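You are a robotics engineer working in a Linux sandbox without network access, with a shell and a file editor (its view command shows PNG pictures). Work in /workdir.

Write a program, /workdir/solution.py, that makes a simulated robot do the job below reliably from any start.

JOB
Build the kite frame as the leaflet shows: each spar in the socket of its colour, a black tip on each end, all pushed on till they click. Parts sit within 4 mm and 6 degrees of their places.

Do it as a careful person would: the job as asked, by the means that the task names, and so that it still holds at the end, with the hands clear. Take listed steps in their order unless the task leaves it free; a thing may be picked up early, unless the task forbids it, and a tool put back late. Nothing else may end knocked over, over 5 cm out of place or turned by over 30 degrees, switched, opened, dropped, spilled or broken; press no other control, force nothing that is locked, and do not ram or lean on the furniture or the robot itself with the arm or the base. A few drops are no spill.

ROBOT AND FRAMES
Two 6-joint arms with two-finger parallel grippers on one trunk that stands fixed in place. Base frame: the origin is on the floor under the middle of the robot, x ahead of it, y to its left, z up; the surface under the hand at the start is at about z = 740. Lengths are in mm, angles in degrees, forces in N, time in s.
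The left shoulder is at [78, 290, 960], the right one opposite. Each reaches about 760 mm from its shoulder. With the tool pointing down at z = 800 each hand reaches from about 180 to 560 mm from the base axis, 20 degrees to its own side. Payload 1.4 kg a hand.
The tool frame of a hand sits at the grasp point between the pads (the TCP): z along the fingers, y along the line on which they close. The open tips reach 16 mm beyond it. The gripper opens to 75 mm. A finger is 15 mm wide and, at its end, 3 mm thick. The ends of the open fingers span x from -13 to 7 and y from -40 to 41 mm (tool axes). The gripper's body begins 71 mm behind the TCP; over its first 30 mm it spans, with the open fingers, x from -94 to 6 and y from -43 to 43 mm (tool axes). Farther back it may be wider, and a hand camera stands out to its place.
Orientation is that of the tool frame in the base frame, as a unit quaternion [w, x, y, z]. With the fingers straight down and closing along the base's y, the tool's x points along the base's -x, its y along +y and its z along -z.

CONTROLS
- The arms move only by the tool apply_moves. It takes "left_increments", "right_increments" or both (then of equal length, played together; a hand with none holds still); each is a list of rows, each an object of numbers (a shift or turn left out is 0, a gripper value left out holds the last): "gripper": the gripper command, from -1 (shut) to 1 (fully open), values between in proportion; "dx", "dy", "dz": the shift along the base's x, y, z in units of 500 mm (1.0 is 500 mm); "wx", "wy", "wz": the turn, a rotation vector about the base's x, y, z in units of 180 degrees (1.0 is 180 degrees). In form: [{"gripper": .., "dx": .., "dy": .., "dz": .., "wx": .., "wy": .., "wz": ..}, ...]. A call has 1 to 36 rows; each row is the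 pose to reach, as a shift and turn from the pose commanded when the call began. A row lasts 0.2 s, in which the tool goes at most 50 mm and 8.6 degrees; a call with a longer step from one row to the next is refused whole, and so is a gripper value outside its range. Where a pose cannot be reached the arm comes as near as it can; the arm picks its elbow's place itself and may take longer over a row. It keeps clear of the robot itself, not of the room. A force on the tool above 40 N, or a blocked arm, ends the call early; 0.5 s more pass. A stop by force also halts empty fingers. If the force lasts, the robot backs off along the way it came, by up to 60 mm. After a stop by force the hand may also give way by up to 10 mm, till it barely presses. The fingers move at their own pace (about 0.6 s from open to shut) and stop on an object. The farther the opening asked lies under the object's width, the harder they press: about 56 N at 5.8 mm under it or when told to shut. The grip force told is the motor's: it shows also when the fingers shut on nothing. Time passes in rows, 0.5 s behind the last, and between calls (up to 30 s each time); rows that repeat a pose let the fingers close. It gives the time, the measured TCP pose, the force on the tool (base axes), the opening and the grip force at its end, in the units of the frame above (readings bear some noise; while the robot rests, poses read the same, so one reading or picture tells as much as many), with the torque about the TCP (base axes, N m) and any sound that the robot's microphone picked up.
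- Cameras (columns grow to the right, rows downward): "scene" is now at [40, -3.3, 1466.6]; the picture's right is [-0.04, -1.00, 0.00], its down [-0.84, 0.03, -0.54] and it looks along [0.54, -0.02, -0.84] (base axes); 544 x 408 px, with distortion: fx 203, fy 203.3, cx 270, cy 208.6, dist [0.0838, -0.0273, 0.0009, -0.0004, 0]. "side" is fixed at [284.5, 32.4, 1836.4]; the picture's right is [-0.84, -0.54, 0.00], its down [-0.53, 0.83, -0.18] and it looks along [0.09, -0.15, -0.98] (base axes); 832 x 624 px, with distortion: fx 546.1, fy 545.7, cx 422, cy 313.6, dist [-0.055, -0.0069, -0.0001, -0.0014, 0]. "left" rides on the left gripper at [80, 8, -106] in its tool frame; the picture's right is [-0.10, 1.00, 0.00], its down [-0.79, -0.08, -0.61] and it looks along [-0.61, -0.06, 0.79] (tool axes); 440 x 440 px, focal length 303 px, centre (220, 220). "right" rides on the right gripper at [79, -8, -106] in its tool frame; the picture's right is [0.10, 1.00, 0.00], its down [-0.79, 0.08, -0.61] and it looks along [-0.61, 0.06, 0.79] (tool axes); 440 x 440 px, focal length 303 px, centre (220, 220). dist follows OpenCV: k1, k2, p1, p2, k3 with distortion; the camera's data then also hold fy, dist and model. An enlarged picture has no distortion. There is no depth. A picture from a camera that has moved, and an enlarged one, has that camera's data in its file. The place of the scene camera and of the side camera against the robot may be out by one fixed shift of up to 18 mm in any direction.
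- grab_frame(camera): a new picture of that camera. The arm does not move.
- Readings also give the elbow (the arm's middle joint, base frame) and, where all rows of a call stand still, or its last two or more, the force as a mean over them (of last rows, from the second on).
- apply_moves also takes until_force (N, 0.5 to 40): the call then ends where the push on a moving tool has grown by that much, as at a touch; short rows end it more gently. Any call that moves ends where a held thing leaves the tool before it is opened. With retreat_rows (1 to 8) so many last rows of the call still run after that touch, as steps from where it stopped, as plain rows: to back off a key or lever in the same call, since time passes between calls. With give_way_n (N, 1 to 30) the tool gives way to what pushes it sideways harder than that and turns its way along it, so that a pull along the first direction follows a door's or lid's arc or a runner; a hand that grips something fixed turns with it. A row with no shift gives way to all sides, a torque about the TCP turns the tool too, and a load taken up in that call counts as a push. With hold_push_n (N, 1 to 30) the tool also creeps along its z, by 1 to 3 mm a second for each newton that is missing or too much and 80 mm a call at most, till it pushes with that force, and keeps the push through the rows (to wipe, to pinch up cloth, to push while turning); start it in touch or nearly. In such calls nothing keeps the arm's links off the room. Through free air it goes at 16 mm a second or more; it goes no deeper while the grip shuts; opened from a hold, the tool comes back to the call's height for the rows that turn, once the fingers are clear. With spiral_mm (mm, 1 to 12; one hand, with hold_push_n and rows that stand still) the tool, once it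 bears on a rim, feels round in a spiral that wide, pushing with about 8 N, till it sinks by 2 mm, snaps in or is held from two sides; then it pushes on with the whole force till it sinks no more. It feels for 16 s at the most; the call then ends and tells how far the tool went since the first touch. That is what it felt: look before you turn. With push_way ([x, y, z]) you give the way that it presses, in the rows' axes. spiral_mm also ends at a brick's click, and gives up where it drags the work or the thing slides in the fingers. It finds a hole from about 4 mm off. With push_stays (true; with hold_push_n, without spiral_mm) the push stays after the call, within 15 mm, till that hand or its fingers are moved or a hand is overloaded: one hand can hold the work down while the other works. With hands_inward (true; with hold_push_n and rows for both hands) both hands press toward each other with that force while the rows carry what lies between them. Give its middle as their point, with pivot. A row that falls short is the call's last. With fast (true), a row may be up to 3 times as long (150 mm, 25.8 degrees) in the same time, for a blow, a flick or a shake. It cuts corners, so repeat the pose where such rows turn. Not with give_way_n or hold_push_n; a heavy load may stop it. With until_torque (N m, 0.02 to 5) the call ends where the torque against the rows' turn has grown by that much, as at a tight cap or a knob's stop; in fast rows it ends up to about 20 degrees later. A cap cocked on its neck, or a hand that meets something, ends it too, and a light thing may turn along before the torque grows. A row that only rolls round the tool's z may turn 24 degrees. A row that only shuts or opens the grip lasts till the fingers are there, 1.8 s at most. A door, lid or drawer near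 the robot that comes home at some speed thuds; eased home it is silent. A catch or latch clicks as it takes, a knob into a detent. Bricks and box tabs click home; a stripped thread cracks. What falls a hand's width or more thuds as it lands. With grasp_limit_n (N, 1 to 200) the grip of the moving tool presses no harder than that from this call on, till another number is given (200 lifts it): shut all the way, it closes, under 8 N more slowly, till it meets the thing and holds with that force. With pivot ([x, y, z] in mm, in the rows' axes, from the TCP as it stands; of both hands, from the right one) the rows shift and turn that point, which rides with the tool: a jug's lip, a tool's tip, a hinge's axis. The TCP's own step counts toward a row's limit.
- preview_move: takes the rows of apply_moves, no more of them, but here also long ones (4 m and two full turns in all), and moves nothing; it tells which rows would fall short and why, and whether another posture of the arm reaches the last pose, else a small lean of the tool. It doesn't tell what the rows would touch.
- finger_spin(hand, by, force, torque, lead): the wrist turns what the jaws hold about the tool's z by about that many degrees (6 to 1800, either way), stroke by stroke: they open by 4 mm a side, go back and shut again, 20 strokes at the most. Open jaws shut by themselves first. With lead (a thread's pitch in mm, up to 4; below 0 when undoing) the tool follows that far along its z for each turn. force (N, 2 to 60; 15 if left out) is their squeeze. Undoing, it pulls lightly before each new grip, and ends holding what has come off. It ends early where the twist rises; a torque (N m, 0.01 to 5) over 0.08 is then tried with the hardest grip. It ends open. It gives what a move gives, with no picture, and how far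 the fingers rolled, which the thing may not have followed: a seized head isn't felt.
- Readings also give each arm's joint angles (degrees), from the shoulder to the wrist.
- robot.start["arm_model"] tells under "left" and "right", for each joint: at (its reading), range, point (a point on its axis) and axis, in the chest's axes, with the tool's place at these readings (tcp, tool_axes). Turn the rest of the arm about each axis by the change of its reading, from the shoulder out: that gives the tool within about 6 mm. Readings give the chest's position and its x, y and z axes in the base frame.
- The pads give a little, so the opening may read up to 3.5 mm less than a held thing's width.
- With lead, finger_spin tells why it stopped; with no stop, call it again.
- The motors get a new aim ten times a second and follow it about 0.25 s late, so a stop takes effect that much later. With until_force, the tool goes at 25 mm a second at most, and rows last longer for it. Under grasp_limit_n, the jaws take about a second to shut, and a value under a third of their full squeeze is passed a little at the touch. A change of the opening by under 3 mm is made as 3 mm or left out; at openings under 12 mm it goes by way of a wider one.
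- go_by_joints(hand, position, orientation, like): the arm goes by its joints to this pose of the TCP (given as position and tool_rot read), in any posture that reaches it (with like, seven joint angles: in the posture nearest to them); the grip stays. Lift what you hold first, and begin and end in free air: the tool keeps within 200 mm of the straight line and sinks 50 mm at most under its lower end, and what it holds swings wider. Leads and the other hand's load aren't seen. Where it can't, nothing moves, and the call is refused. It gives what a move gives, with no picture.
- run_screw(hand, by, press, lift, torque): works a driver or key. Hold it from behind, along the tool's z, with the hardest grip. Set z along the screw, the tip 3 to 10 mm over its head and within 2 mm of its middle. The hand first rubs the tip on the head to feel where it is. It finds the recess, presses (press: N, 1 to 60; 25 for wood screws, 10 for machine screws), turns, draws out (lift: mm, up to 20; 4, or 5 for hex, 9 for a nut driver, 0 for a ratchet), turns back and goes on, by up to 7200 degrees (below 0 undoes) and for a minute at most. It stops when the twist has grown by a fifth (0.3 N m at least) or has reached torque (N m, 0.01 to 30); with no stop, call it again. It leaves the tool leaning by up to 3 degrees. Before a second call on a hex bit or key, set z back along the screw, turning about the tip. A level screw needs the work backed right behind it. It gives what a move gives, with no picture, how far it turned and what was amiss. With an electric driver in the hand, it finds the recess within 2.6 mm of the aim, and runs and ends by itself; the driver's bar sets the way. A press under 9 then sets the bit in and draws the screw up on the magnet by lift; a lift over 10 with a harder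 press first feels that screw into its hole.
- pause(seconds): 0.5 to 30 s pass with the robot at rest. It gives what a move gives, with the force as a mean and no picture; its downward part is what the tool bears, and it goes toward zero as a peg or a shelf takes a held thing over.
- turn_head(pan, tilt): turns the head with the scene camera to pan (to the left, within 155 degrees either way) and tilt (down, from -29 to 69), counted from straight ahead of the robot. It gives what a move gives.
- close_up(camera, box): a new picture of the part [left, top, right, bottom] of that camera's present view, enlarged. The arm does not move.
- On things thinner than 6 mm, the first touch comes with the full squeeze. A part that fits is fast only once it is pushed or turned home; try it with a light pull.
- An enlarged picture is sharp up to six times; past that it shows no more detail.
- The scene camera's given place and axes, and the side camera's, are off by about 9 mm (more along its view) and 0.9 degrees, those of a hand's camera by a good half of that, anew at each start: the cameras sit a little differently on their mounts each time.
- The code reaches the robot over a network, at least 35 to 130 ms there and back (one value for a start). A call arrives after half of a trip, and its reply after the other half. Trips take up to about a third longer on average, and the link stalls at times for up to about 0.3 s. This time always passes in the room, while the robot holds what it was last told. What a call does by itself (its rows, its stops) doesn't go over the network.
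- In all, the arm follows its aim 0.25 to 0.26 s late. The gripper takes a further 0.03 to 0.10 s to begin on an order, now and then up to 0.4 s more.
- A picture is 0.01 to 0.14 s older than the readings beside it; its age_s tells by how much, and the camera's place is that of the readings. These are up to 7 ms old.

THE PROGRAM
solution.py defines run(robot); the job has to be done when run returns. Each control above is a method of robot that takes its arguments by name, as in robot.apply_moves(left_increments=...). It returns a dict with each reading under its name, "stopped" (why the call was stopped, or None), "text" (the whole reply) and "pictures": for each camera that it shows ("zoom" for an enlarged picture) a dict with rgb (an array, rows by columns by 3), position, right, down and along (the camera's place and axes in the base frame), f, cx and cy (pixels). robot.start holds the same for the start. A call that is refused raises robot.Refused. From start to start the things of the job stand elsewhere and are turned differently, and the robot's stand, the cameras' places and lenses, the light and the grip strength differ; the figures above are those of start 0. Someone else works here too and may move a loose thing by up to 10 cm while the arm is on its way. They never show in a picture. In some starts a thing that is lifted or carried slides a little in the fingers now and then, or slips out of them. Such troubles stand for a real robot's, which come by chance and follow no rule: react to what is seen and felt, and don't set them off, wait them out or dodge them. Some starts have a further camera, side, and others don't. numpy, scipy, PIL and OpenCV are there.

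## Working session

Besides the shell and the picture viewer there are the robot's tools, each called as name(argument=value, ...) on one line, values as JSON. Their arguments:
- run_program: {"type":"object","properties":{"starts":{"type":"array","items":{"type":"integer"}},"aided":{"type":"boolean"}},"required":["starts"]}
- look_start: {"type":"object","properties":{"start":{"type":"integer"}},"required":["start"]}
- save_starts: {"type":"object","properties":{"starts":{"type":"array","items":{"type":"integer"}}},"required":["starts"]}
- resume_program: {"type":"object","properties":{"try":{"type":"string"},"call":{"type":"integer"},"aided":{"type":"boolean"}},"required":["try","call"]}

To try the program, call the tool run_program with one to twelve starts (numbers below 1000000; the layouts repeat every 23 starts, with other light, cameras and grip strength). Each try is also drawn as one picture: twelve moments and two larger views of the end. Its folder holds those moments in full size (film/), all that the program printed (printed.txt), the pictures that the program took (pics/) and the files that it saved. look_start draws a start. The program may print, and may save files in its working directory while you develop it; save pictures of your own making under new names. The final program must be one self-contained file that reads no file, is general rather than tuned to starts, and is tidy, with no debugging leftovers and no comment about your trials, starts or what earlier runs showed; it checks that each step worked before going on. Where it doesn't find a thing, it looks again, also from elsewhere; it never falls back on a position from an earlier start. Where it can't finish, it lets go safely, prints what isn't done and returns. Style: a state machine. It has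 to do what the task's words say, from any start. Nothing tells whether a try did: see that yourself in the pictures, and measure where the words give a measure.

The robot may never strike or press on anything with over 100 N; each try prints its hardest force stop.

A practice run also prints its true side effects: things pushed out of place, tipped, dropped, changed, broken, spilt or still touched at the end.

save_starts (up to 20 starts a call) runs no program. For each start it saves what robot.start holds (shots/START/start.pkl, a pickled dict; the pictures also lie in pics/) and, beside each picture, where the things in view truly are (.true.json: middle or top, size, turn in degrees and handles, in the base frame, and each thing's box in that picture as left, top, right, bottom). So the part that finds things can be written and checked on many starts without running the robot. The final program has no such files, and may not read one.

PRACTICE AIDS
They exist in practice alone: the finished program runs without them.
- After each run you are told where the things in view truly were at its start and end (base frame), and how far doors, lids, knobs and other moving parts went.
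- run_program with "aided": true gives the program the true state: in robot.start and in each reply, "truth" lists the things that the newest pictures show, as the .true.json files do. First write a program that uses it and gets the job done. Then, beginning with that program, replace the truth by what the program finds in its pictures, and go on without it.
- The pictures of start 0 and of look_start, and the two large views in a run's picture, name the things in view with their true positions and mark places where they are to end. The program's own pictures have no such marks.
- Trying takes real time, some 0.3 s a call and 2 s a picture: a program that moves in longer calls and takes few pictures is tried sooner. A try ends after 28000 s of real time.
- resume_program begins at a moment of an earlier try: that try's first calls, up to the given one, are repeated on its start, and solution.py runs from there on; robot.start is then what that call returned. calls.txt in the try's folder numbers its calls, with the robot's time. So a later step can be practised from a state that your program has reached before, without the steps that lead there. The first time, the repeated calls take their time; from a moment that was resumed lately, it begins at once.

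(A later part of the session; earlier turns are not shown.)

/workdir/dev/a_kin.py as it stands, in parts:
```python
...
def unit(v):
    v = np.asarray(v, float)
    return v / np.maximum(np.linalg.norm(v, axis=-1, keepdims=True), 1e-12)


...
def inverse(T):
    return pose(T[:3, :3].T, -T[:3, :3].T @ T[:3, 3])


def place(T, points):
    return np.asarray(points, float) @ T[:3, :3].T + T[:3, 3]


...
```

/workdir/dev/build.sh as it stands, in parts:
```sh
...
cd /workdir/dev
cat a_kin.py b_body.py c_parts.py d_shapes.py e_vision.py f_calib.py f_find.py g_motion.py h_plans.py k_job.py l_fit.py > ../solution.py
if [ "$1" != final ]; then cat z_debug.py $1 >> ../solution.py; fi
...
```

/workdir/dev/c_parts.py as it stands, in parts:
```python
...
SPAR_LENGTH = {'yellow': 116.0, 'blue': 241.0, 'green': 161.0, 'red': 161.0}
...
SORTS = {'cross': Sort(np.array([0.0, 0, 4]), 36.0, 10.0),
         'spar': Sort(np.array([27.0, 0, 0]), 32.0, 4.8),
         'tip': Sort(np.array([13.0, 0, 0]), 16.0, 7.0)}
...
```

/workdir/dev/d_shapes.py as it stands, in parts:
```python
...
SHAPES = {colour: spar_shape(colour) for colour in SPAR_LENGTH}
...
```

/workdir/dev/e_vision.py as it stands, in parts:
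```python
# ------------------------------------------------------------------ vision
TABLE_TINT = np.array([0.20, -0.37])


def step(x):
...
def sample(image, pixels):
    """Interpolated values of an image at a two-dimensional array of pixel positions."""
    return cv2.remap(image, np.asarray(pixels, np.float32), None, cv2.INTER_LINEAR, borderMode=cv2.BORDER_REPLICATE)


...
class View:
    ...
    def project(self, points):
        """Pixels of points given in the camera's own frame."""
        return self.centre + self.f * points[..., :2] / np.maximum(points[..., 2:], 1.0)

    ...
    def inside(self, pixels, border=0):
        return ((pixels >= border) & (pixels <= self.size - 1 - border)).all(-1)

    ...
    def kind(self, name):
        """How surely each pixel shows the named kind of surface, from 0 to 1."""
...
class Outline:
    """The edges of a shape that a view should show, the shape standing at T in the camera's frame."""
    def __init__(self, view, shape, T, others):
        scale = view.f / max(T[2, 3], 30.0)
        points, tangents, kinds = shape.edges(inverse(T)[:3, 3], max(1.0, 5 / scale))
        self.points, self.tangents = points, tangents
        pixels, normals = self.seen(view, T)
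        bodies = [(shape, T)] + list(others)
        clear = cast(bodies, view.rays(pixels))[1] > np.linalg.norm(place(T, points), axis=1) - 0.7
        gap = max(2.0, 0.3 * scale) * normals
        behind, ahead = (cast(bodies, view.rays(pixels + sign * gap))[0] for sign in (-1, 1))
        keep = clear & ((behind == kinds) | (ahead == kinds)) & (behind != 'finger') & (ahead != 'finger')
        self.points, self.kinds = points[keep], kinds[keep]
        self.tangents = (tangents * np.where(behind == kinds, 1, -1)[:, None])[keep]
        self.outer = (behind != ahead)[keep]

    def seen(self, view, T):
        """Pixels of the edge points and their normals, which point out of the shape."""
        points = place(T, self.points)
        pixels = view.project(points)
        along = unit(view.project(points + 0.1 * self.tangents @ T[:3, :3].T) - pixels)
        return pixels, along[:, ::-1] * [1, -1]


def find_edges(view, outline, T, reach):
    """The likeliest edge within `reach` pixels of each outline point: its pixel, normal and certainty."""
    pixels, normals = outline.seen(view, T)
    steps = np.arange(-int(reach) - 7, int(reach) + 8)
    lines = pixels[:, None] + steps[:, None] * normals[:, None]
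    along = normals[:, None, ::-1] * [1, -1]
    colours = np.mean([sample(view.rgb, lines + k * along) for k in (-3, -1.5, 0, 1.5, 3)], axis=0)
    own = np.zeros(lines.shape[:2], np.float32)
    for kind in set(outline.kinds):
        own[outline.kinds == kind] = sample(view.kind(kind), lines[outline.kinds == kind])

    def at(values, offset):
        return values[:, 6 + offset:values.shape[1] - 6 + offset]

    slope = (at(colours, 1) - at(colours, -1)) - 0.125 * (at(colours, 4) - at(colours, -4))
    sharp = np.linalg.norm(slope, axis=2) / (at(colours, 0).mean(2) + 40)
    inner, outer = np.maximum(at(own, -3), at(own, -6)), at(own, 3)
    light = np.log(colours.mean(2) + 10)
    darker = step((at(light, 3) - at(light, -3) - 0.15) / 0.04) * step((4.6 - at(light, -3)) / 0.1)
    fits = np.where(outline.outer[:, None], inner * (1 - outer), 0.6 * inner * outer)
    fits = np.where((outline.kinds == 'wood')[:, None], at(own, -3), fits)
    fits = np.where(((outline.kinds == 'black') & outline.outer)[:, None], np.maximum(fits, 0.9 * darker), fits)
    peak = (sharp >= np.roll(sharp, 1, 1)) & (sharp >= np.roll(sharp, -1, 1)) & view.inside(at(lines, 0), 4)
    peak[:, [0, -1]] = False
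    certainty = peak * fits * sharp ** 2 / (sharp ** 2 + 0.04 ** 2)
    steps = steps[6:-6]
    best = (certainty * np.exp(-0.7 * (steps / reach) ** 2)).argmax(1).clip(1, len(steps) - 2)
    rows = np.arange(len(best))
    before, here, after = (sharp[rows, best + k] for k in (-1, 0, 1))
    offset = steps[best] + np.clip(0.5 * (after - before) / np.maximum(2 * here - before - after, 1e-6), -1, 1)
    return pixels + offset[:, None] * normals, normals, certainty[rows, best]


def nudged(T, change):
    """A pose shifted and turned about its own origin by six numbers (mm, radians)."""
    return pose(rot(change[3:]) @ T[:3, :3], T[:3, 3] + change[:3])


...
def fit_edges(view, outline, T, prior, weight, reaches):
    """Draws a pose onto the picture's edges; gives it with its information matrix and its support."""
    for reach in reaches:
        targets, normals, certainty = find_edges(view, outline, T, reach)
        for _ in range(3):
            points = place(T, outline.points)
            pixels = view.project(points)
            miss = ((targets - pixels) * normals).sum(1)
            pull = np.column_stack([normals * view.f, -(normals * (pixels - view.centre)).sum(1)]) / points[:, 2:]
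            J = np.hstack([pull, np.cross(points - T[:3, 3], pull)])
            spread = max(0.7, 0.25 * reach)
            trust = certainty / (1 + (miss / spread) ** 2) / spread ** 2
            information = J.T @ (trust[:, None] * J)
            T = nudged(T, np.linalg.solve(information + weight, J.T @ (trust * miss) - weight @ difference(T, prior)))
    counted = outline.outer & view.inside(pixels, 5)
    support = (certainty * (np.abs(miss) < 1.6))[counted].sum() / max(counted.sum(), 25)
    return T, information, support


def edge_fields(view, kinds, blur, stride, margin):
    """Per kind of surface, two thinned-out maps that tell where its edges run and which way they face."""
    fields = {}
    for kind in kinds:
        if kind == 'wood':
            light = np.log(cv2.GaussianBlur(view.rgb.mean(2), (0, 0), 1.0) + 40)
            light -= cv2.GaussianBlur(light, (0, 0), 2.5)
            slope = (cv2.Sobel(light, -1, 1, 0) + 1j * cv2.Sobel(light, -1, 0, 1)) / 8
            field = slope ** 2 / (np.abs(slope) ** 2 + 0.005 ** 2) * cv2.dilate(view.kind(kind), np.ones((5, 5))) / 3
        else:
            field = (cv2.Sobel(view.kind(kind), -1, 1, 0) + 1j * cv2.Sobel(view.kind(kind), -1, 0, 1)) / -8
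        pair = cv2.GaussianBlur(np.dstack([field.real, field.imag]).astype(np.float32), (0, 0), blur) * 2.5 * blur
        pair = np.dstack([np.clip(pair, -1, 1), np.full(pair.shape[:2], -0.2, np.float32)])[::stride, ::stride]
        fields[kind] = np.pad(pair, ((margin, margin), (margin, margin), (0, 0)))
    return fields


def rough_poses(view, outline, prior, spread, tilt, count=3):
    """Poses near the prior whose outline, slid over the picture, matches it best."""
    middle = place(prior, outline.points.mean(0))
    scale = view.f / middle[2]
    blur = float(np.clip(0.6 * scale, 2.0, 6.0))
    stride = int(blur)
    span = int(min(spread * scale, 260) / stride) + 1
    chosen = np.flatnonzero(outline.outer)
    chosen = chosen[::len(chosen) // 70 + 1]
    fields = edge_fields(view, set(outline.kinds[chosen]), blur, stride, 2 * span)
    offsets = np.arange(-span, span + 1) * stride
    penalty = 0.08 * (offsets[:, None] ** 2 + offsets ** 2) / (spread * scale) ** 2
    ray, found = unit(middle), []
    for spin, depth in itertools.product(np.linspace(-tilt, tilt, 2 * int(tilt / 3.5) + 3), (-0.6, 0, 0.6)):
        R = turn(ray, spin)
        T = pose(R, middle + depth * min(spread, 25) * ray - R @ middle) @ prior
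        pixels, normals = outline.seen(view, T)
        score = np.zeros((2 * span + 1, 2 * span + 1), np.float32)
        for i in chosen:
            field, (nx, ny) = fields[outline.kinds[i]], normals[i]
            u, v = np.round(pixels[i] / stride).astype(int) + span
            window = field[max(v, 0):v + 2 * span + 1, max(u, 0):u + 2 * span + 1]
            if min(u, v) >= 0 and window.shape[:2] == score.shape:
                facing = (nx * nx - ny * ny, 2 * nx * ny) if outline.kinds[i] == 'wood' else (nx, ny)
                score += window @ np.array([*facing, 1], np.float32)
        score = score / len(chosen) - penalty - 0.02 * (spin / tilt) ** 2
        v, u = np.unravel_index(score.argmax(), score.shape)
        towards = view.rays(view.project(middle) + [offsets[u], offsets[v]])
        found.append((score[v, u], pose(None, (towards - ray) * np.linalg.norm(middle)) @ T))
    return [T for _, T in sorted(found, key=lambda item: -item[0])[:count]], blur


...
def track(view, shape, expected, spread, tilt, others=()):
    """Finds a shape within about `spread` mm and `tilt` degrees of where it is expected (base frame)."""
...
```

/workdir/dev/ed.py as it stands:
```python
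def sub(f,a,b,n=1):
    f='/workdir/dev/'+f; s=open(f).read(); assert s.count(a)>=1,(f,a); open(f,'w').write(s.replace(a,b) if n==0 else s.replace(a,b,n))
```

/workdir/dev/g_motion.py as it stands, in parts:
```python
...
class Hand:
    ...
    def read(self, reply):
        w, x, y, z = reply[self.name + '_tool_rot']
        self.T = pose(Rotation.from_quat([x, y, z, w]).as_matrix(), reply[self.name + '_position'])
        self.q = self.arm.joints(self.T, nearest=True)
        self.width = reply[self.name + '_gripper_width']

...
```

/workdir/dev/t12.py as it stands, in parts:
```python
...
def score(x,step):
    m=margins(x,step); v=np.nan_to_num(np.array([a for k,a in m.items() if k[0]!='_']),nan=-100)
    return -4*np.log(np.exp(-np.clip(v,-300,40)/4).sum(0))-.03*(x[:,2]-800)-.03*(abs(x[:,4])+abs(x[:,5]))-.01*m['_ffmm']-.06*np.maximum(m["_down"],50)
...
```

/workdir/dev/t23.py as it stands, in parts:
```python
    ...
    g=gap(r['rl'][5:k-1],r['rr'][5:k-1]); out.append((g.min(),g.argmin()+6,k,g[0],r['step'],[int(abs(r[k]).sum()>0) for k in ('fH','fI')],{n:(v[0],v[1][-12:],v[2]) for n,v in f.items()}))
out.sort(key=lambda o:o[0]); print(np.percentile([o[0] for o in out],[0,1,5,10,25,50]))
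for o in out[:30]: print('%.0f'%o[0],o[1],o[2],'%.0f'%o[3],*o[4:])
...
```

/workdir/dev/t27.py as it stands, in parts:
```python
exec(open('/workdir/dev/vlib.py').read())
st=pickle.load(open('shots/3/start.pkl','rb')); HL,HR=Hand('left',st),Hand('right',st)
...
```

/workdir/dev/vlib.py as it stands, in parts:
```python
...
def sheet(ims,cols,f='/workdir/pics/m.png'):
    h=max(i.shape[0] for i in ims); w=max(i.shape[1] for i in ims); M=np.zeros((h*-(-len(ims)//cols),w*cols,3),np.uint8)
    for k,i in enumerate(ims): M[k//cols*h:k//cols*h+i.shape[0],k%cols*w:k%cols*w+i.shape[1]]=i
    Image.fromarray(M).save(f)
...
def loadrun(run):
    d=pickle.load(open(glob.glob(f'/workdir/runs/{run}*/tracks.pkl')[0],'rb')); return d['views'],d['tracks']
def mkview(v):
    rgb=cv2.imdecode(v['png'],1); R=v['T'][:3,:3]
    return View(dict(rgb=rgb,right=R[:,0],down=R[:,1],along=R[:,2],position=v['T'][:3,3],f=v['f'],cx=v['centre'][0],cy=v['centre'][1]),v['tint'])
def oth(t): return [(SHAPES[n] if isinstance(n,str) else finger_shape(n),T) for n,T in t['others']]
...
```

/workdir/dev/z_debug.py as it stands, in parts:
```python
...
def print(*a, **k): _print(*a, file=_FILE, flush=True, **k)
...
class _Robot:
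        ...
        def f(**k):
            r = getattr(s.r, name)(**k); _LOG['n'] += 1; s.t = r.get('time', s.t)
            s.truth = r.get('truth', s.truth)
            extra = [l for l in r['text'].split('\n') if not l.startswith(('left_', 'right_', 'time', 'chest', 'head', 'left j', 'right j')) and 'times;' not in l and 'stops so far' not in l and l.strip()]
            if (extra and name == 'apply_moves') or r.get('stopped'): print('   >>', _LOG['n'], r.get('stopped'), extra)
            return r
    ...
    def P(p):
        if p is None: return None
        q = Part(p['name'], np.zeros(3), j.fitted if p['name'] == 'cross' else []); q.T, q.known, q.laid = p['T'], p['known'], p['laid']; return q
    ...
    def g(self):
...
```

View /workdir/pics/m.png

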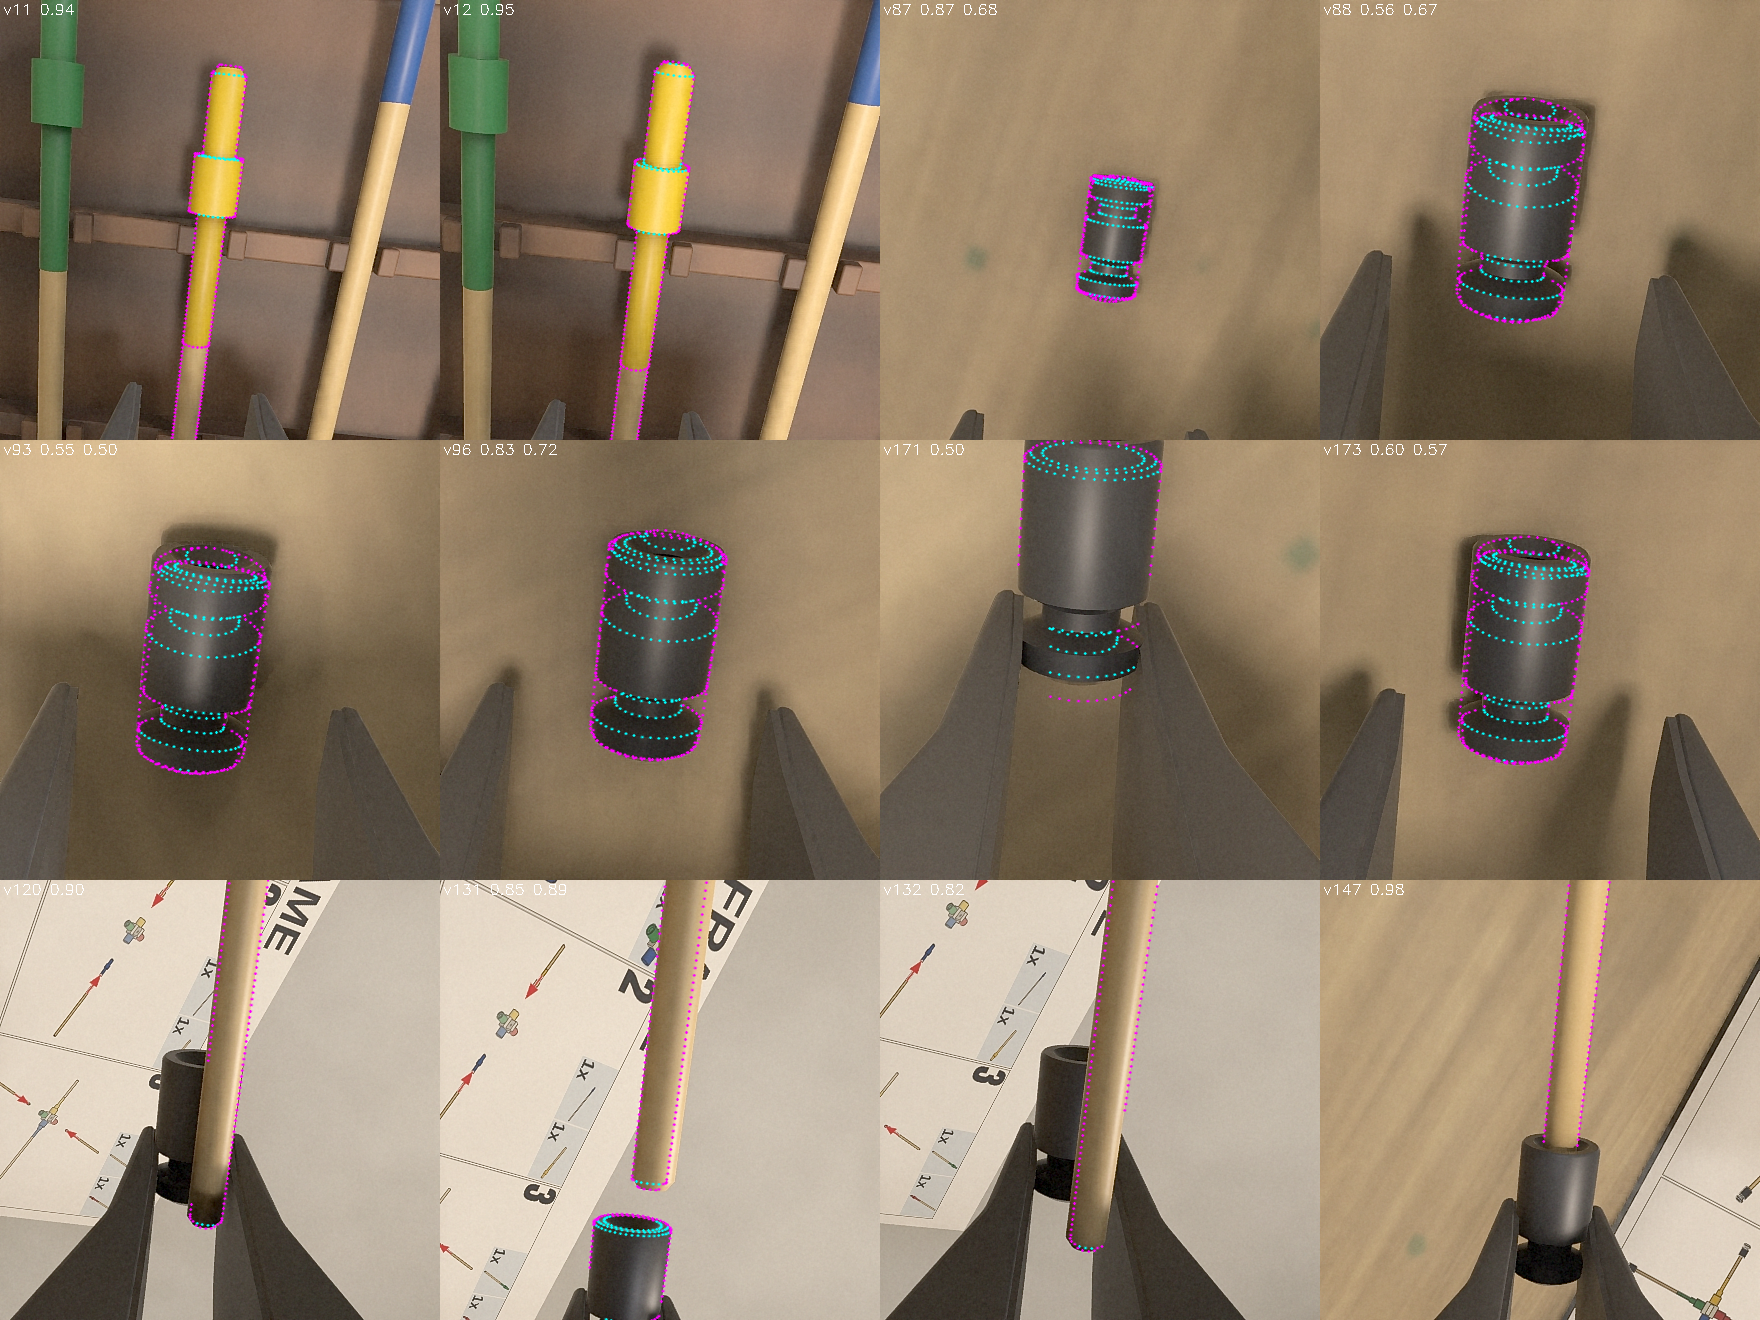

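```bash
cd /workdir; export OMP_NUM_THREADS=1; cat >> dev/vlib.py <<'E'
def zoomv(V,TR,n,k=0,s=2,box=None,T=None,kind=None):
    v=mkview(V[n]); t=[t for t in TR if t['view']==n][k]; C=inverse(v.T)
    base=((v.rgb/255)**.7*255) if kind is None else np.dstack([v.kind(kind)*255]*3)
    im=cv2.resize(base.astype(np.uint8),None,fx=s,fy=s,interpolation=cv2.INTER_CUBIC); T=t['T'] if T is None else T
    o=Outline(v,SHAPES[t['name']],C@T,[(a,C@b) for a,b in oth(t)]); px,_=o.seen(v,C@T)
    for p,ou in zip(px,o.outer): cv2.circle(im,tuple(int(round(x)) for x in ((p+.5)*s-.5)*4),3,(255,0,255) if ou else (0,255,255),-1,cv2.LINE_AA,2)
    c=(px.min(0)+px.max(0))/2*s if box is None else np.array(box)*s; h=440; w=360
    x0=int(np.clip(c[0]-w//2,0,im.shape[1]-w)); y0=int(np.clip(c[1]-h//2-20,0,im.shape[0]-h-40)); im=im[y0:y0+h+40,x0:x0+w].copy()
    cv2.putText(im,f"v{n} {t['support']:.2f}",(3,14),0,.5,(255,255,255),1); return im
E
python3 - <<'E'
exec(open('dev/vlib.py').read())
V,TR=loadrun('028_start5'); ims=[zoomv(V,TR,n,0,2,kind=k) for n in (88,93) for k in (None,'black')]+[zoomv(V,TR,131,1,4,(210,270))]
V,TR=loadrun('028_start0'); ims+=[zoomv(V,TR,n,0,2,kind=k) for n in (64,65) for k in (None,'black')]
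V,TR=loadrun('028_start14'); print([(t['view'],round(t['support'],2)) for t in TR if t['state']=='present' and t['support']<.6]); n=[t['view'] for t in TR if t['state']=='present' and t['support']<.6][0]; ims+=[zoomv(V,TR,n,0,2)]
sheet(ims,5)
E
```

```text
[(75, np.float64(0.4))]
```

View /workdir/pics/m.png

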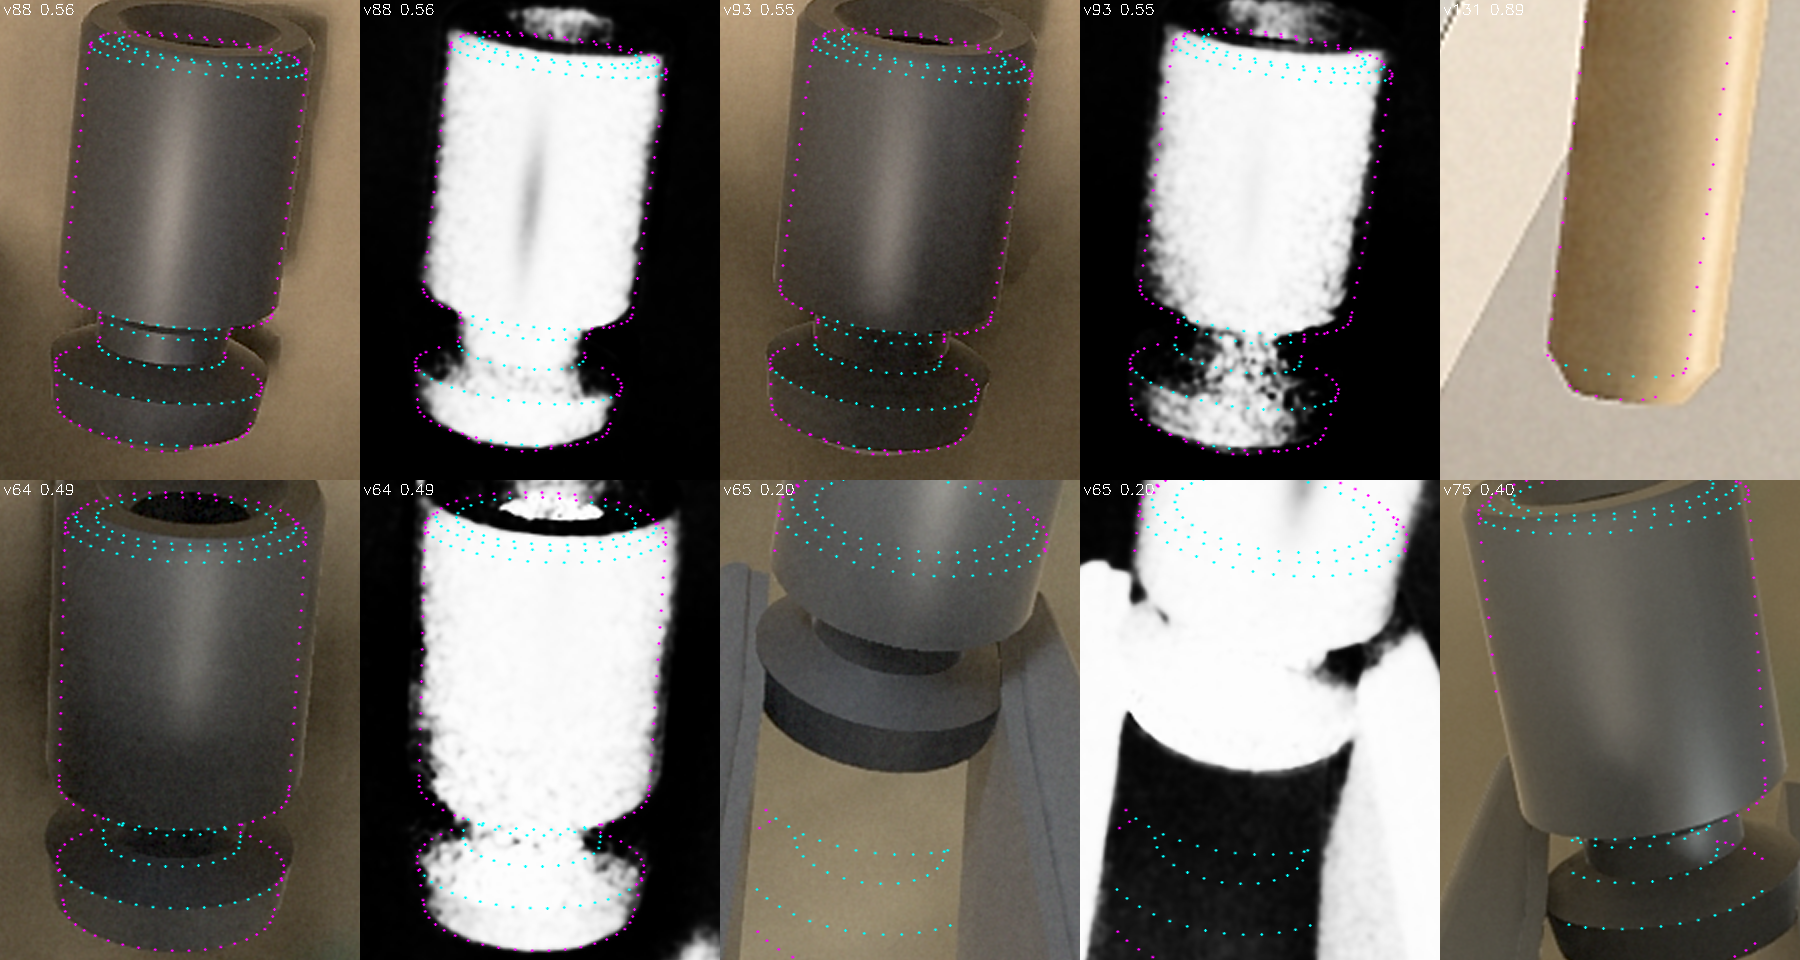

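```bash
cd /workdir; export OMP_NUM_THREADS=1 OPENBLAS_NUM_THREADS=1; cp dev/e_vision.py /tmp/e_vision_old.py; cd dev; python3 - <<'E'
from ed import sub
s=open('e_vision.py').read()
a=s.index('def find_edges'); b=s.index('def nudged')
new='''def find_edges(view, outline, T, reach):
    """The likeliest edge within `reach` pixels of each outline point: its pixel, normal and certainty."""
    pixels, normals = outline.seen(view, T)
    scale = view.f / max(T[2, 3], 30.0)
    pad = int(max(6, 3.5 * scale)) if 'black' in outline.kinds else 6  # the rim of a black part mirrors the table
    steps = np.arange(-int(reach) - 1 - pad, int(reach) + 2 + pad)
    lines = pixels[:, None] + steps[:, None] * normals[:, None]
    along = normals[:, None, ::-1] * [1, -1] * np.clip(0.7 * scale, 3, 6)
    colours = np.mean([sample(view.rgb, lines + k * along) for k in np.linspace(-1, 1, 7)], axis=0)
    own = np.zeros(lines.shape[:2], np.float32)
    for kind in set(outline.kinds):
        own[outline.kinds == kind] = sample(view.kind(kind), lines[outline.kinds == kind])

    def at(values, offset):
        return values[:, pad + offset:values.shape[1] - pad + offset]

    slope = (at(colours, 1) - at(colours, -1)) - 0.2 * (at(colours, 4) - at(colours, -4))
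    sharp = np.linalg.norm(slope, axis=2) / (at(colours, 0).mean(2) + 40)
    grain = np.clip(3 * np.percentile(sharp, 35), 0.025, 0.07)
    inner, outer = np.max([at(own, -depth) for depth in range(3, pad + 1, 3)], axis=0), at(own, 3)
    fits = np.where(outline.outer[:, None], inner * (1 - outer), 0.6 * inner * outer)
    fits = np.where((outline.kinds == 'wood')[:, None], at(own, -3) * (1 - 0.6 * outer), fits)
    fits = np.where((outline.kinds == 'black')[:, None], inner * (1 - 0.25 * outer), fits)
    peak = (sharp >= np.roll(sharp, 1, 1)) & (sharp >= np.roll(sharp, -1, 1)) & view.inside(at(lines, 0), 4)
    peak[:, [0, -1]] = False
    certainty = peak * fits * sharp ** 3 / (sharp ** 3 + grain ** 3)
    steps = steps[pad:-pad]
    best = (certainty * np.exp(-0.7 * (steps / reach) ** 2)).argmax(1).clip(1, len(steps) - 2)
    rows = np.arange(len(best))
    before, here, after = (sharp[rows, best + k] for k in (-1, 0, 1))
    offset = steps[best] + np.clip(0.5 * (after - before) / np.maximum(2 * here - before - after, 1e-6), -1, 1)
    return pixels + offset[:, None] * normals, normals, certainty[rows, best]


'''
open('e_vision.py','w').write(s[:a]+new+s[b:])
E
cat > t28.py <<'E'
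# re-run recorded tracks of one shape with the present vision code: t28.py NAME RUN...
exec(open('/workdir/dev/vlib.py').read())
name=sys.argv[1]; out=[]
for run in sys.argv[2:]:
    V,TR=loadrun(run); last=None; cnt={}
    for t in TR:
        k=cnt[t['view'],t['name']]=cnt.get((t['view'],t['name']),-1)+1
        nm='spar' if t['name'] in SPAR_LENGTH else t['name']
        if nm!=name or t['tilt']==17: continue
        if os.environ.get('ST') and t['state'] not in os.environ['ST']: continue
        if t['state']=='align' and t['view']%int(os.environ.get('SK',3)): continue
        if last!=t['view']: v=mkview(V[t['view']]); last=t['view']
        t0=time.time(); f=track(v,SHAPES[t['name']],t['expected'],t['spread'],t['tilt'],oth(t))
        mid=SORTS[nm].middle if nm in SORTS else np.zeros(3); d=np.linalg.norm(place(f.T,mid)-v.T[:3,3])-np.linalg.norm(place(t['T'],mid)-v.T[:3,3])
        out.append(dict(t,run=run,k=k,old=t['support'],oldT=t['T'],support=f.support,T=f.T,dd=d,dt=time.time()-t0,V=V[t['view']]))
pickle.dump(out,open(f'/tmp/re_{name}_{sys.argv[2]}.pkl','wb'))
E
cd ..; time (python3 dev/t28.py tip 028_start0 028_start5 & python3 dev/t28.py tip 028_start3 028_start14; wait)
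cat > dev/t29.py <<'E'
exec(open('/workdir/dev/vlib.py').read())
name=sys.argv[1]; O=sum((pickle.load(open(f,'rb')) for f in sorted(glob.glob(f'/tmp/re_{name}_*.pkl'))),[])
for st,sp in sorted({(o['state'],o['spread']>20) for o in O}):
    A=[o for o in O if o['state']==st and (o['spread']>20)==sp]; G={}
    for o in A: G.setdefault((o['run'],o['view']),[]).append(o)
    B=[max(g,key=lambda o:o['support']) for g in G.values()]; pc=lambda x:np.percentile(x,[0,10,50,90,100]).round(2)
    print(st,'far' if sp else '',len(B),'old',pc([max(o['old'] for o in g) for g in G.values()]),'new',pc([o['support'] for o in B]),'dd',pc([o['dd'] for o in B]).round(1),'t %.2f'%np.mean([o['dt'] for o in A]))
    if len(A)>len(B): print('    margin old',pc([abs(g[0]['old']-g[1]['old']) for g in G.values()]),'new',pc([abs(g[0]['support']-g[1]['support']) for g in G.values()]),'flips',[(k[0][-2:],k[1]) for k,g in G.items() if g[1]['support']>g[0]['support']])
G={}
for o in O: G.setdefault((o['run'],o['view']),[]).append(o)
B=sorted([max(g,key=lambda o:o['support']) for g in G.values()],key=eval('lambda o:'+os.environ.get('KEY',"o['support']")))
ims=[]
for o in B[:10]:
    im=zoomv({o['view']:o['V']},[o],o['view'],0,int(os.environ.get('Z',2))); cv2.putText(im,f"{o['run'][-2:]} {o['state']} dd{o['dd']:.1f}",(3,34),0,.5,(255,255,255),1); ims.append(im)
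sheet(ims,5)
E
python3 dev/t29.py tip
```

```text
align  24 old [0.82 0.83 0.87 0.91 0.91] new [0.75 0.78 0.84 0.91 0.95] dd [-3.7 -2.9 -0.5 -0.1  0.1] t 0.21
pick  51 old [0.02 0.58 0.7  0.8  0.85] new [0.04 0.55 0.76 0.82 0.86] dd [-9.4 -2.9 -0.3  0.7 10.4] t 0.28
    margin old [0.01 0.05 0.15 0.27 0.39] new [0.01 0.03 0.13 0.27 0.31] flips [('t0', 63), ('t5', 175), ('t3', 3), ('t3', 6), ('t3', 94), ('14', 90)]
pick far 46 old [0.   0.7  0.79 0.85 0.88] new [0.   0.7  0.79 0.86 0.89] dd [-32.   -1.    0.1   2.5   5.1] t 0.28
    margin old [0.   0.09 0.17 0.23 0.27] new [0.   0.08 0.16 0.23 0.27] flips [('t5', 89), ('t3', 5), ('14', 2), ('14', 98)]
present  42 old [0.2  0.73 0.84 0.88 0.94] new [0.33 0.74 0.84 0.9  0.95] dd [-3.2 -1.5 -0.2  0.8  4.1] t 0.23
real	0m39.624s
user	1m9.962s
sys	0m0.709s
```

View /workdir/pics/m.png

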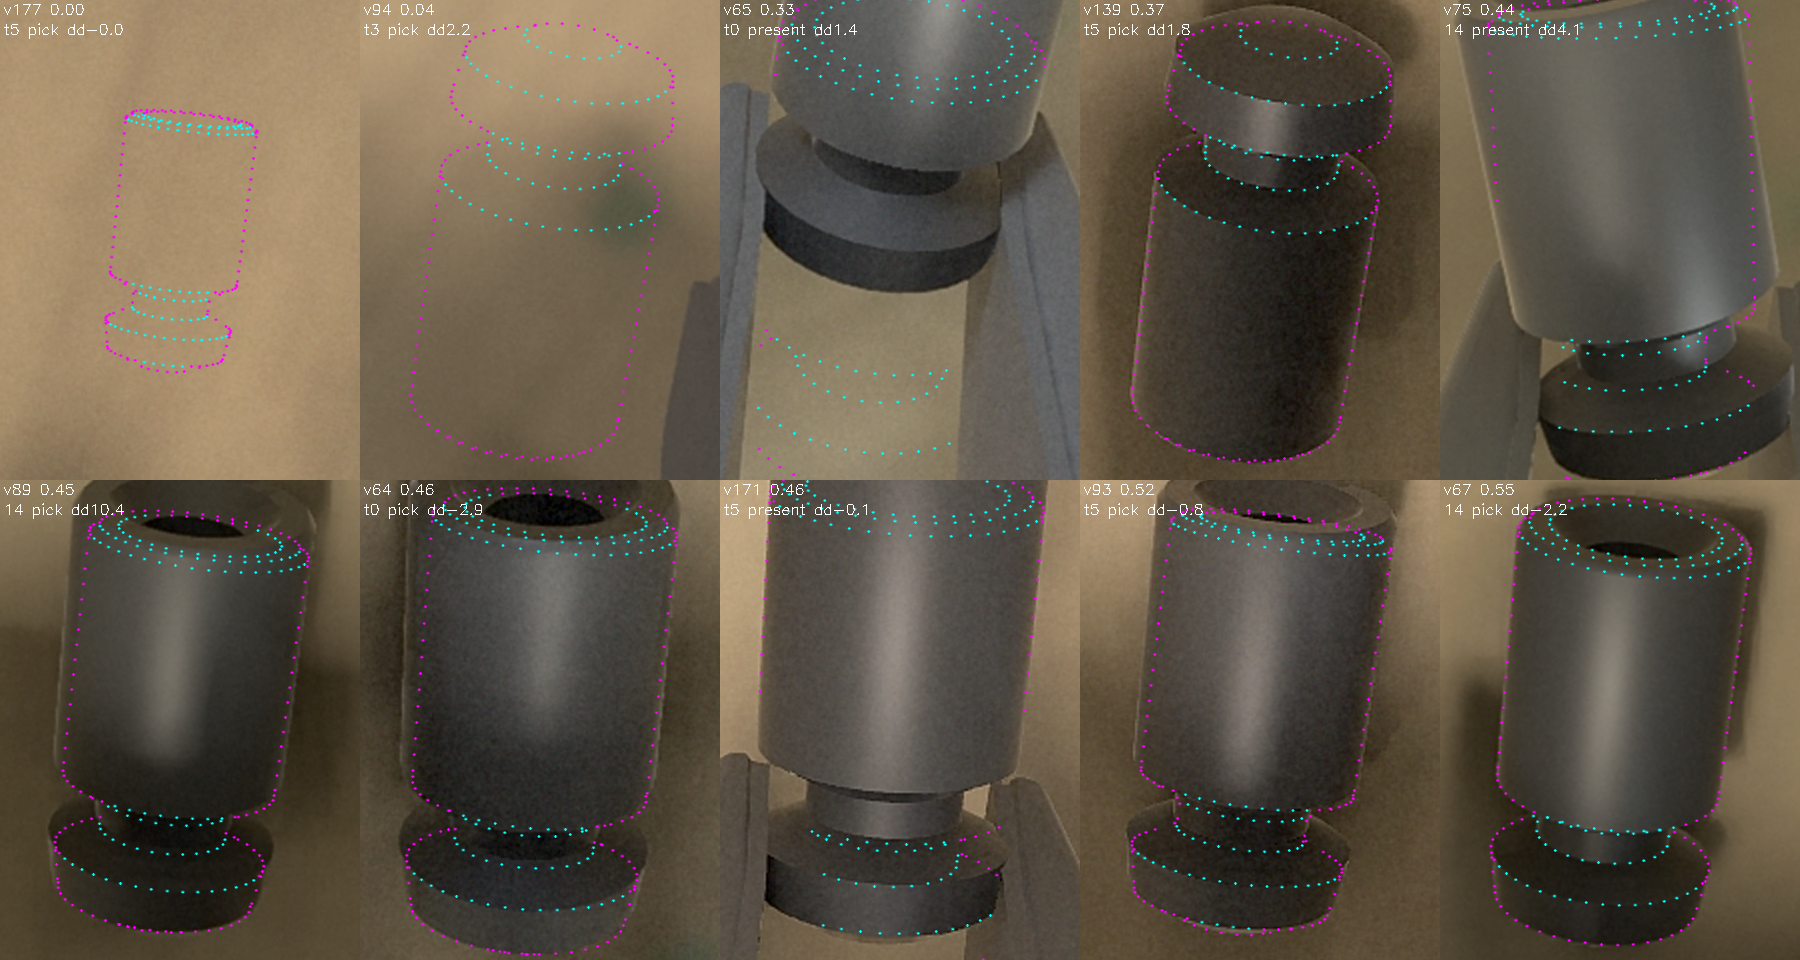

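```bash
cd /workdir/dev; export OMP_NUM_THREADS=1 OPENBLAS_NUM_THREADS=1; python3 - <<'E'
from ed import sub
sub('e_vision.py',"""        if kind == 'wood':
            light""","""        if kind in PLAIN:
            light""")
sub('e_vision.py',"""            field = slope ** 2 / (np.abs(slope) ** 2 + 0.005 ** 2) * cv2.dilate(view.kind(kind), np.ones((5, 5))) / 3
""","""            near = cv2.dilate(view.kind(kind), np.ones((int(PLAIN[kind] * blur) * 2 + 5,) * 2))
            field = slope ** 2 / (np.abs(slope) ** 2 + 0.005 ** 2) * near / 3
""")
sub('e_vision.py',"""TABLE_TINT = np.array([0.20, -0.37])
""","""TABLE_TINT = np.array([0.20, -0.37])
PLAIN = {'wood': 0, 'black': 3}  # kinds that stand out by sharp edges rather than by colour, and how far these lie outside
""")
sub('e_vision.py',"if outline.kinds[i] == 'wood' else (nx, ny)","if outline.kinds[i] in PLAIN else (nx, ny)")
sub('e_vision.py',"def rough_poses(view, outline, prior, spread, tilt, count=3):\n    \"\"\"Poses near the prior whose outline, slid over the picture, matches it best.\"\"\"","def rough_poses(view, outline, prior, spread, tilt):\n    \"\"\"For each of some distances, the pose near the prior whose outline, slid over the picture, matches it best.\"\"\"")
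sub('e_vision.py',"    ray, found = unit(middle), []\n","    ray, found = unit(middle), collections.defaultdict(list)\n")
sub('e_vision.py',"        found.append((score[v, u],","        found[depth].append((score[v, u],")
sub('e_vision.py',"    return [T for _, T in sorted(found, key=lambda item: -item[0])[:count]], blur","    return [max(poses, key=lambda item: item[0])[1] for poses in found.values()], blur")
sub('e_vision.py',"    chosen = np.flatnonzero(outline.outer)\n","    chosen = np.flatnonzero(outline.plain)\n")
sub('e_vision.py',"        self.outer = (behind != ahead)[keep]\n","        self.outer = (behind != ahead)[keep]\n        self.plain = self.outer | (self.kinds == 'black')  # the edges that a picture should show clearly\n")
sub('e_vision.py',"    counted = outline.outer & view.inside(pixels, 5)","    counted = outline.plain & view.inside(pixels, 5)")
E
cd ..; (python3 dev/t28.py tip 028_start0 028_start5 & python3 dev/t28.py tip 028_start3 028_start14; wait); python3 dev/t29.py tip
```

```text
align  24 old [0.82 0.83 0.87 0.91 0.91] new [0.55 0.63 0.7  0.74 0.75] dd [-4.2 -2.6 -0.3 -0.1  0.1] t 0.24
pick  51 old [0.02 0.58 0.7  0.8  0.85] new [0.05 0.5  0.62 0.71 0.74] dd [-14.4 -10.9  -0.6  -0.1   0.1] t 0.31
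    margin old [0.01 0.05 0.15 0.27 0.39] new [0.   0.1  0.17 0.3  0.36] flips [('t3', 3), ('t3', 94)]
pick far 46 old [0.   0.7  0.79 0.85 0.88] new [0.   0.61 0.66 0.74 0.76] dd [-10.4  -5.3  -0.4   1.1   2.8] t 0.31
    margin old [0.   0.09 0.17 0.23 0.27] new [0.   0.16 0.22 0.31 0.43] flips [('t5', 89), ('t3', 5), ('14', 98)]
present  42 old [0.2  0.73 0.84 0.88 0.94] new [0.35 0.52 0.63 0.7  0.76] dd [-6.2 -3.1 -0.5  0.2  0.9] t 0.26
```

View /workdir/pics/m.png

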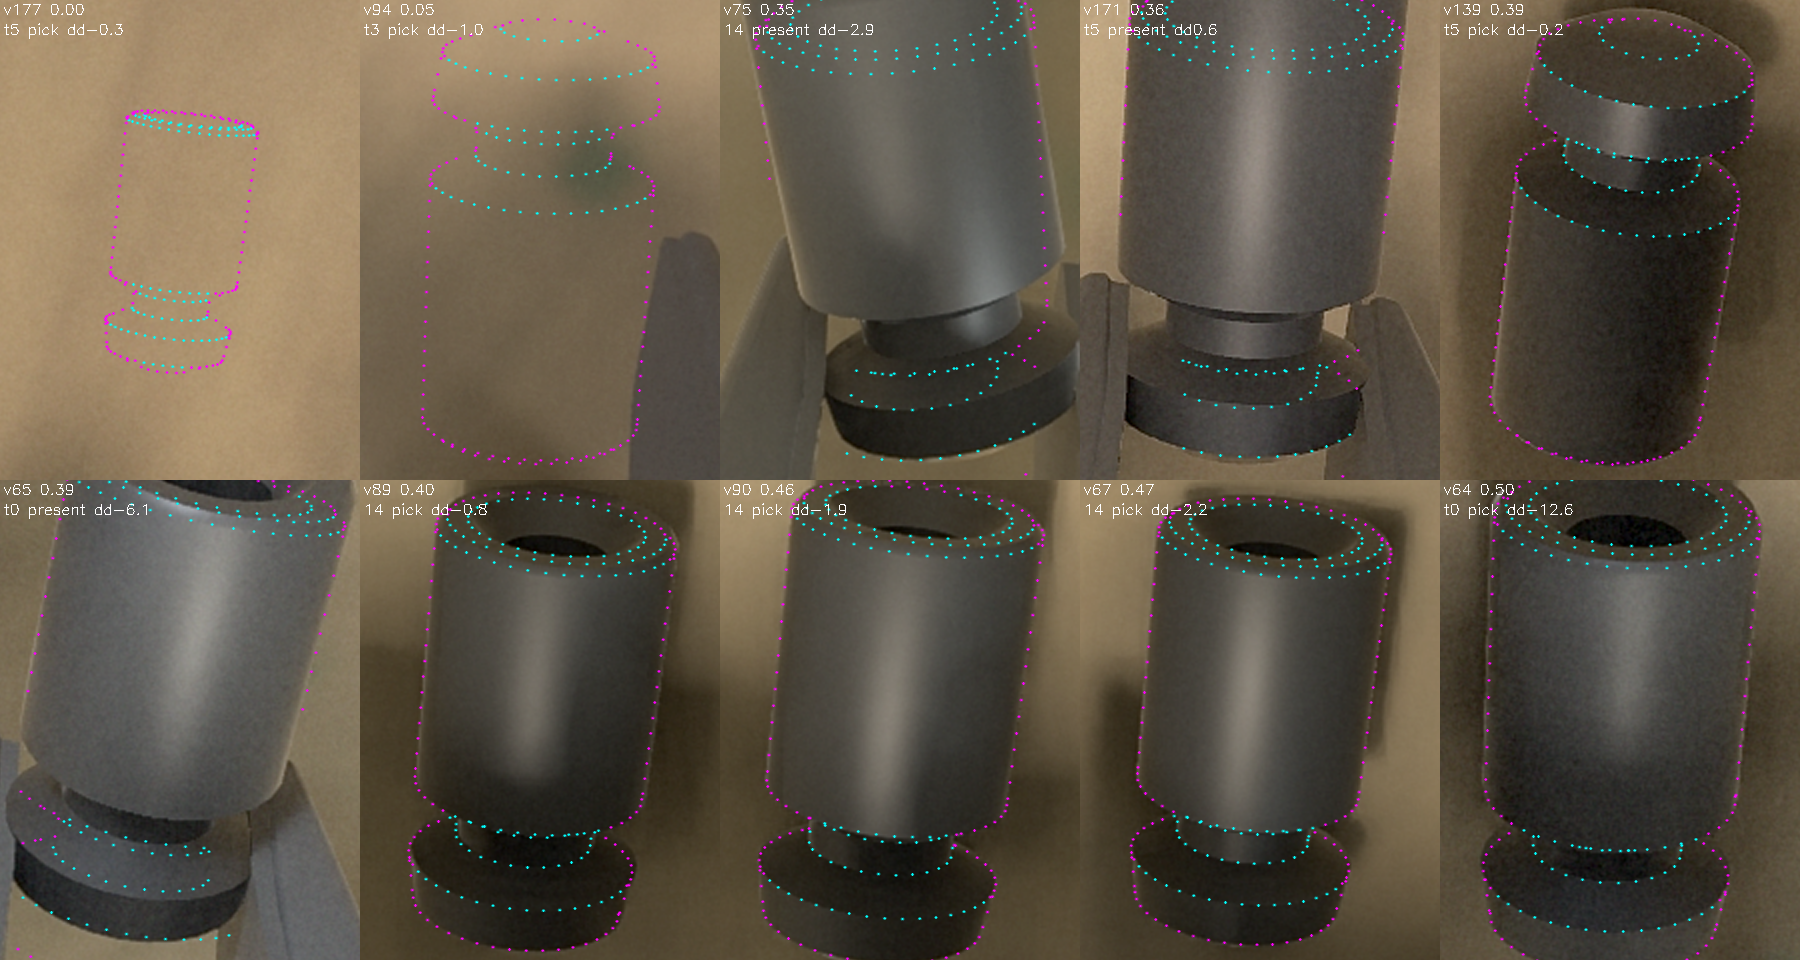

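```bash
cd /workdir; export OMP_NUM_THREADS=1; cat > dev/t30.py <<'E'
exec(open('/workdir/dev/vlib.py').read())
O=sum((pickle.load(open(f,'rb')) for f in sorted(glob.glob(f'/tmp/re_tip_*.pkl'))),[]); acc={}
for o in O:
    if o['support']<.6 or o['spread']>20: continue
    v=mkview(o['V']); C=inverse(v.T); Tc=C@o['T']; ol=Outline(v,SHAPES['tip'],Tc,[(a,C@b) for a,b in oth(o)])
    tg,n,c=find_edges(v,ol,Tc,6); px,_=ol.seen(v,Tc); P=place(Tc,ol.points)
    ax=unit(v.project(P+Tc[:3,0])-px); rad=unit(v.project(P+unit(ol.points*[0,1,1])@Tc[:3,:3].T)-px)
    m=((tg-px)*n).sum(1)*P[:,2]/v.f
    for p,t,mi,ci,ou,a,ni in zip(ol.points,ol.tangents,m,c,ol.outer,ax,n):
        r=np.hypot(p[1],p[2]); rim=abs(t[0])<1e-3
        if rim and abs(a@ni)<.8: continue
        key=('rim',round(p[0],1),round(r,1),bool(ou)) if rim else ('side',int(p[0]//4*4),round(r),bool(ou))
        acc.setdefault(key,[]).append((mi*(np.sign(a@ni) if rim else 1),ci))
for k in sorted(acc):
    a=np.array(acc[k]); g=a[a[:,1]>.4,0]
    if len(a)>40: print([str(x) for x in k],len(a),'cert %.2f'%a[:,1].mean(),'res',np.percentile(g,[20,50,80]).round(2),'hit %.2f'%(a[:,1]*(abs(a[:,0])<.2)).mean())
ims=[]
B=[o for o in O if o['state']=='pick' and o['spread']<20 and o['support']>.55]
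side=sorted(B,key=lambda o:abs(unit(o['T'][:3,3]-o['V']['T'][:3,3])@o['T'][:3,0]))
for o in side[:2]+side[-1:]:
    v=mkview(o['V']); im=cv2.resize(((v.rgb/v.rgb.max())**.55*255).astype(np.uint8),None,fx=3,fy=3,interpolation=cv2.INTER_CUBIC); C=inverse(v.T); ol=Outline(v,SHAPES['tip'],C@o['T'],[]); px,_=ol.seen(v,C@o['T'])
    for p in px[::2]: cv2.circle(im,tuple(int(round(x)) for x in ((p+.5)*3-.5)*4),3,(255,0,255),-1,cv2.LINE_AA,2)
    c=(px.mean(0)*3).astype(int).clip(310,1000); ims.append(im[c[1]-310:c[1]+310,c[0]-310:c[0]+310])
sheet(ims,3)
E
python3 dev/t30.py
```

```text
['rim', '0.0', '5.2', 'False'] 956 cert 0.74 res [-0.22 -0.02  0.18] hit 0.44
['rim', '0.0', '5.2', 'True'] 447 cert 0.92 res [-0.29 -0.19  0.01] hit 0.43
['rim', '0.0', '6.4', 'False'] 827 cert 0.63 res [-0.24  0.09  0.19] hit 0.37
['rim', '0.0', '6.4', 'True'] 1236 cert 0.89 res [-0.02  0.01  0.08] hit 0.80
['rim', '0.5', '7.0', 'False'] 1128 cert 0.49 res [-0.46 -0.13  0.  ] hit 0.29
['rim', '0.5', '7.0', 'True'] 183 cert 0.76 res [-0.2  -0.01  0.1 ] hit 0.53
['rim', '16.5', '7.0', 'False'] 730 cert 0.54 res [0.01 0.06 0.14] hit 0.47
['rim', '16.5', '7.0', 'True'] 269 cert 0.67 res [-0.06  0.01  0.11] hit 0.58
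['rim', '18.0', '4.2', 'False'] 514 cert 0.56 res [-0.1  -0.02  0.01] hit 0.48
['rim', '20.0', '4.2', 'False'] 657 cert 0.47 res [-0.05 -0.01  0.02] hit 0.42
['rim', '21.5', '7.0', 'False'] 922 cert 0.43 res [-0.08 -0.02  0.08] hit 0.35
['rim', '21.5', '7.0', 'True'] 227 cert 0.52 res [-0.1   0.02  0.15] hit 0.42
['rim', '24.5', '6.5', 'False'] 199 cert 0.79 res [-0.01  0.01  0.03] hit 0.75
['rim', '24.5', '6.5', 'True'] 700 cert 0.62 res [-0.04  0.    0.03] hit 0.58
['rim', '26.0', '3.0', 'True'] 206 cert 0.84 res [-0.05  0.    0.12] hit 0.76
['side', '0', '7', 'True'] 456 cert 0.88 res [-0.09 -0.    0.07] hit 0.78
['side', '4', '7', 'True'] 571 cert 0.91 res [-0.09 -0.    0.06] hit 0.81
['side', '8', '7', 'True'] 367 cert 0.94 res [-0.09 -0.    0.07] hit 0.87
['side', '12', '7', 'True'] 264 cert 0.93 res [-0.08  0.01  0.09] hit 0.91
['side', '16', '4', 'False'] 47 cert 0.45 res [-0.11 -0.    0.12] hit 0.33
['side', '16', '4', 'True'] 111 cert 0.86 res [-0.08  0.01  0.11] hit 0.82
['side', '16', '5', 'False'] 52 cert 0.37 res [-0.1   0.03  0.12] hit 0.34
['side', '16', '6', 'True'] 79 cert 0.76 res [-0.01  0.03  0.11] hit 0.74
['side', '16', '7', 'True'] 64 cert 0.93 res [-0.07  0.01  0.09] hit 0.89
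['side', '20', '6', 'True'] 71 cert 0.74 res [-0.14 -0.02  0.08] hit 0.70
['side', '20', '7', 'True'] 140 cert 0.75 res [-0.13 -0.01  0.06] hit 0.69
['side', '24', '4', 'True'] 58 cert 0.87 res [-0.01  0.03  0.1 ] hit 0.82
['side', '24', '6', 'True'] 58 cert 0.88 res [-0.11 -0.02  0.11] hit 0.81
['side', '24', '7', 'True'] 76 cert 0.77 res [-0.03  0.01  0.09] hit 0.76
```

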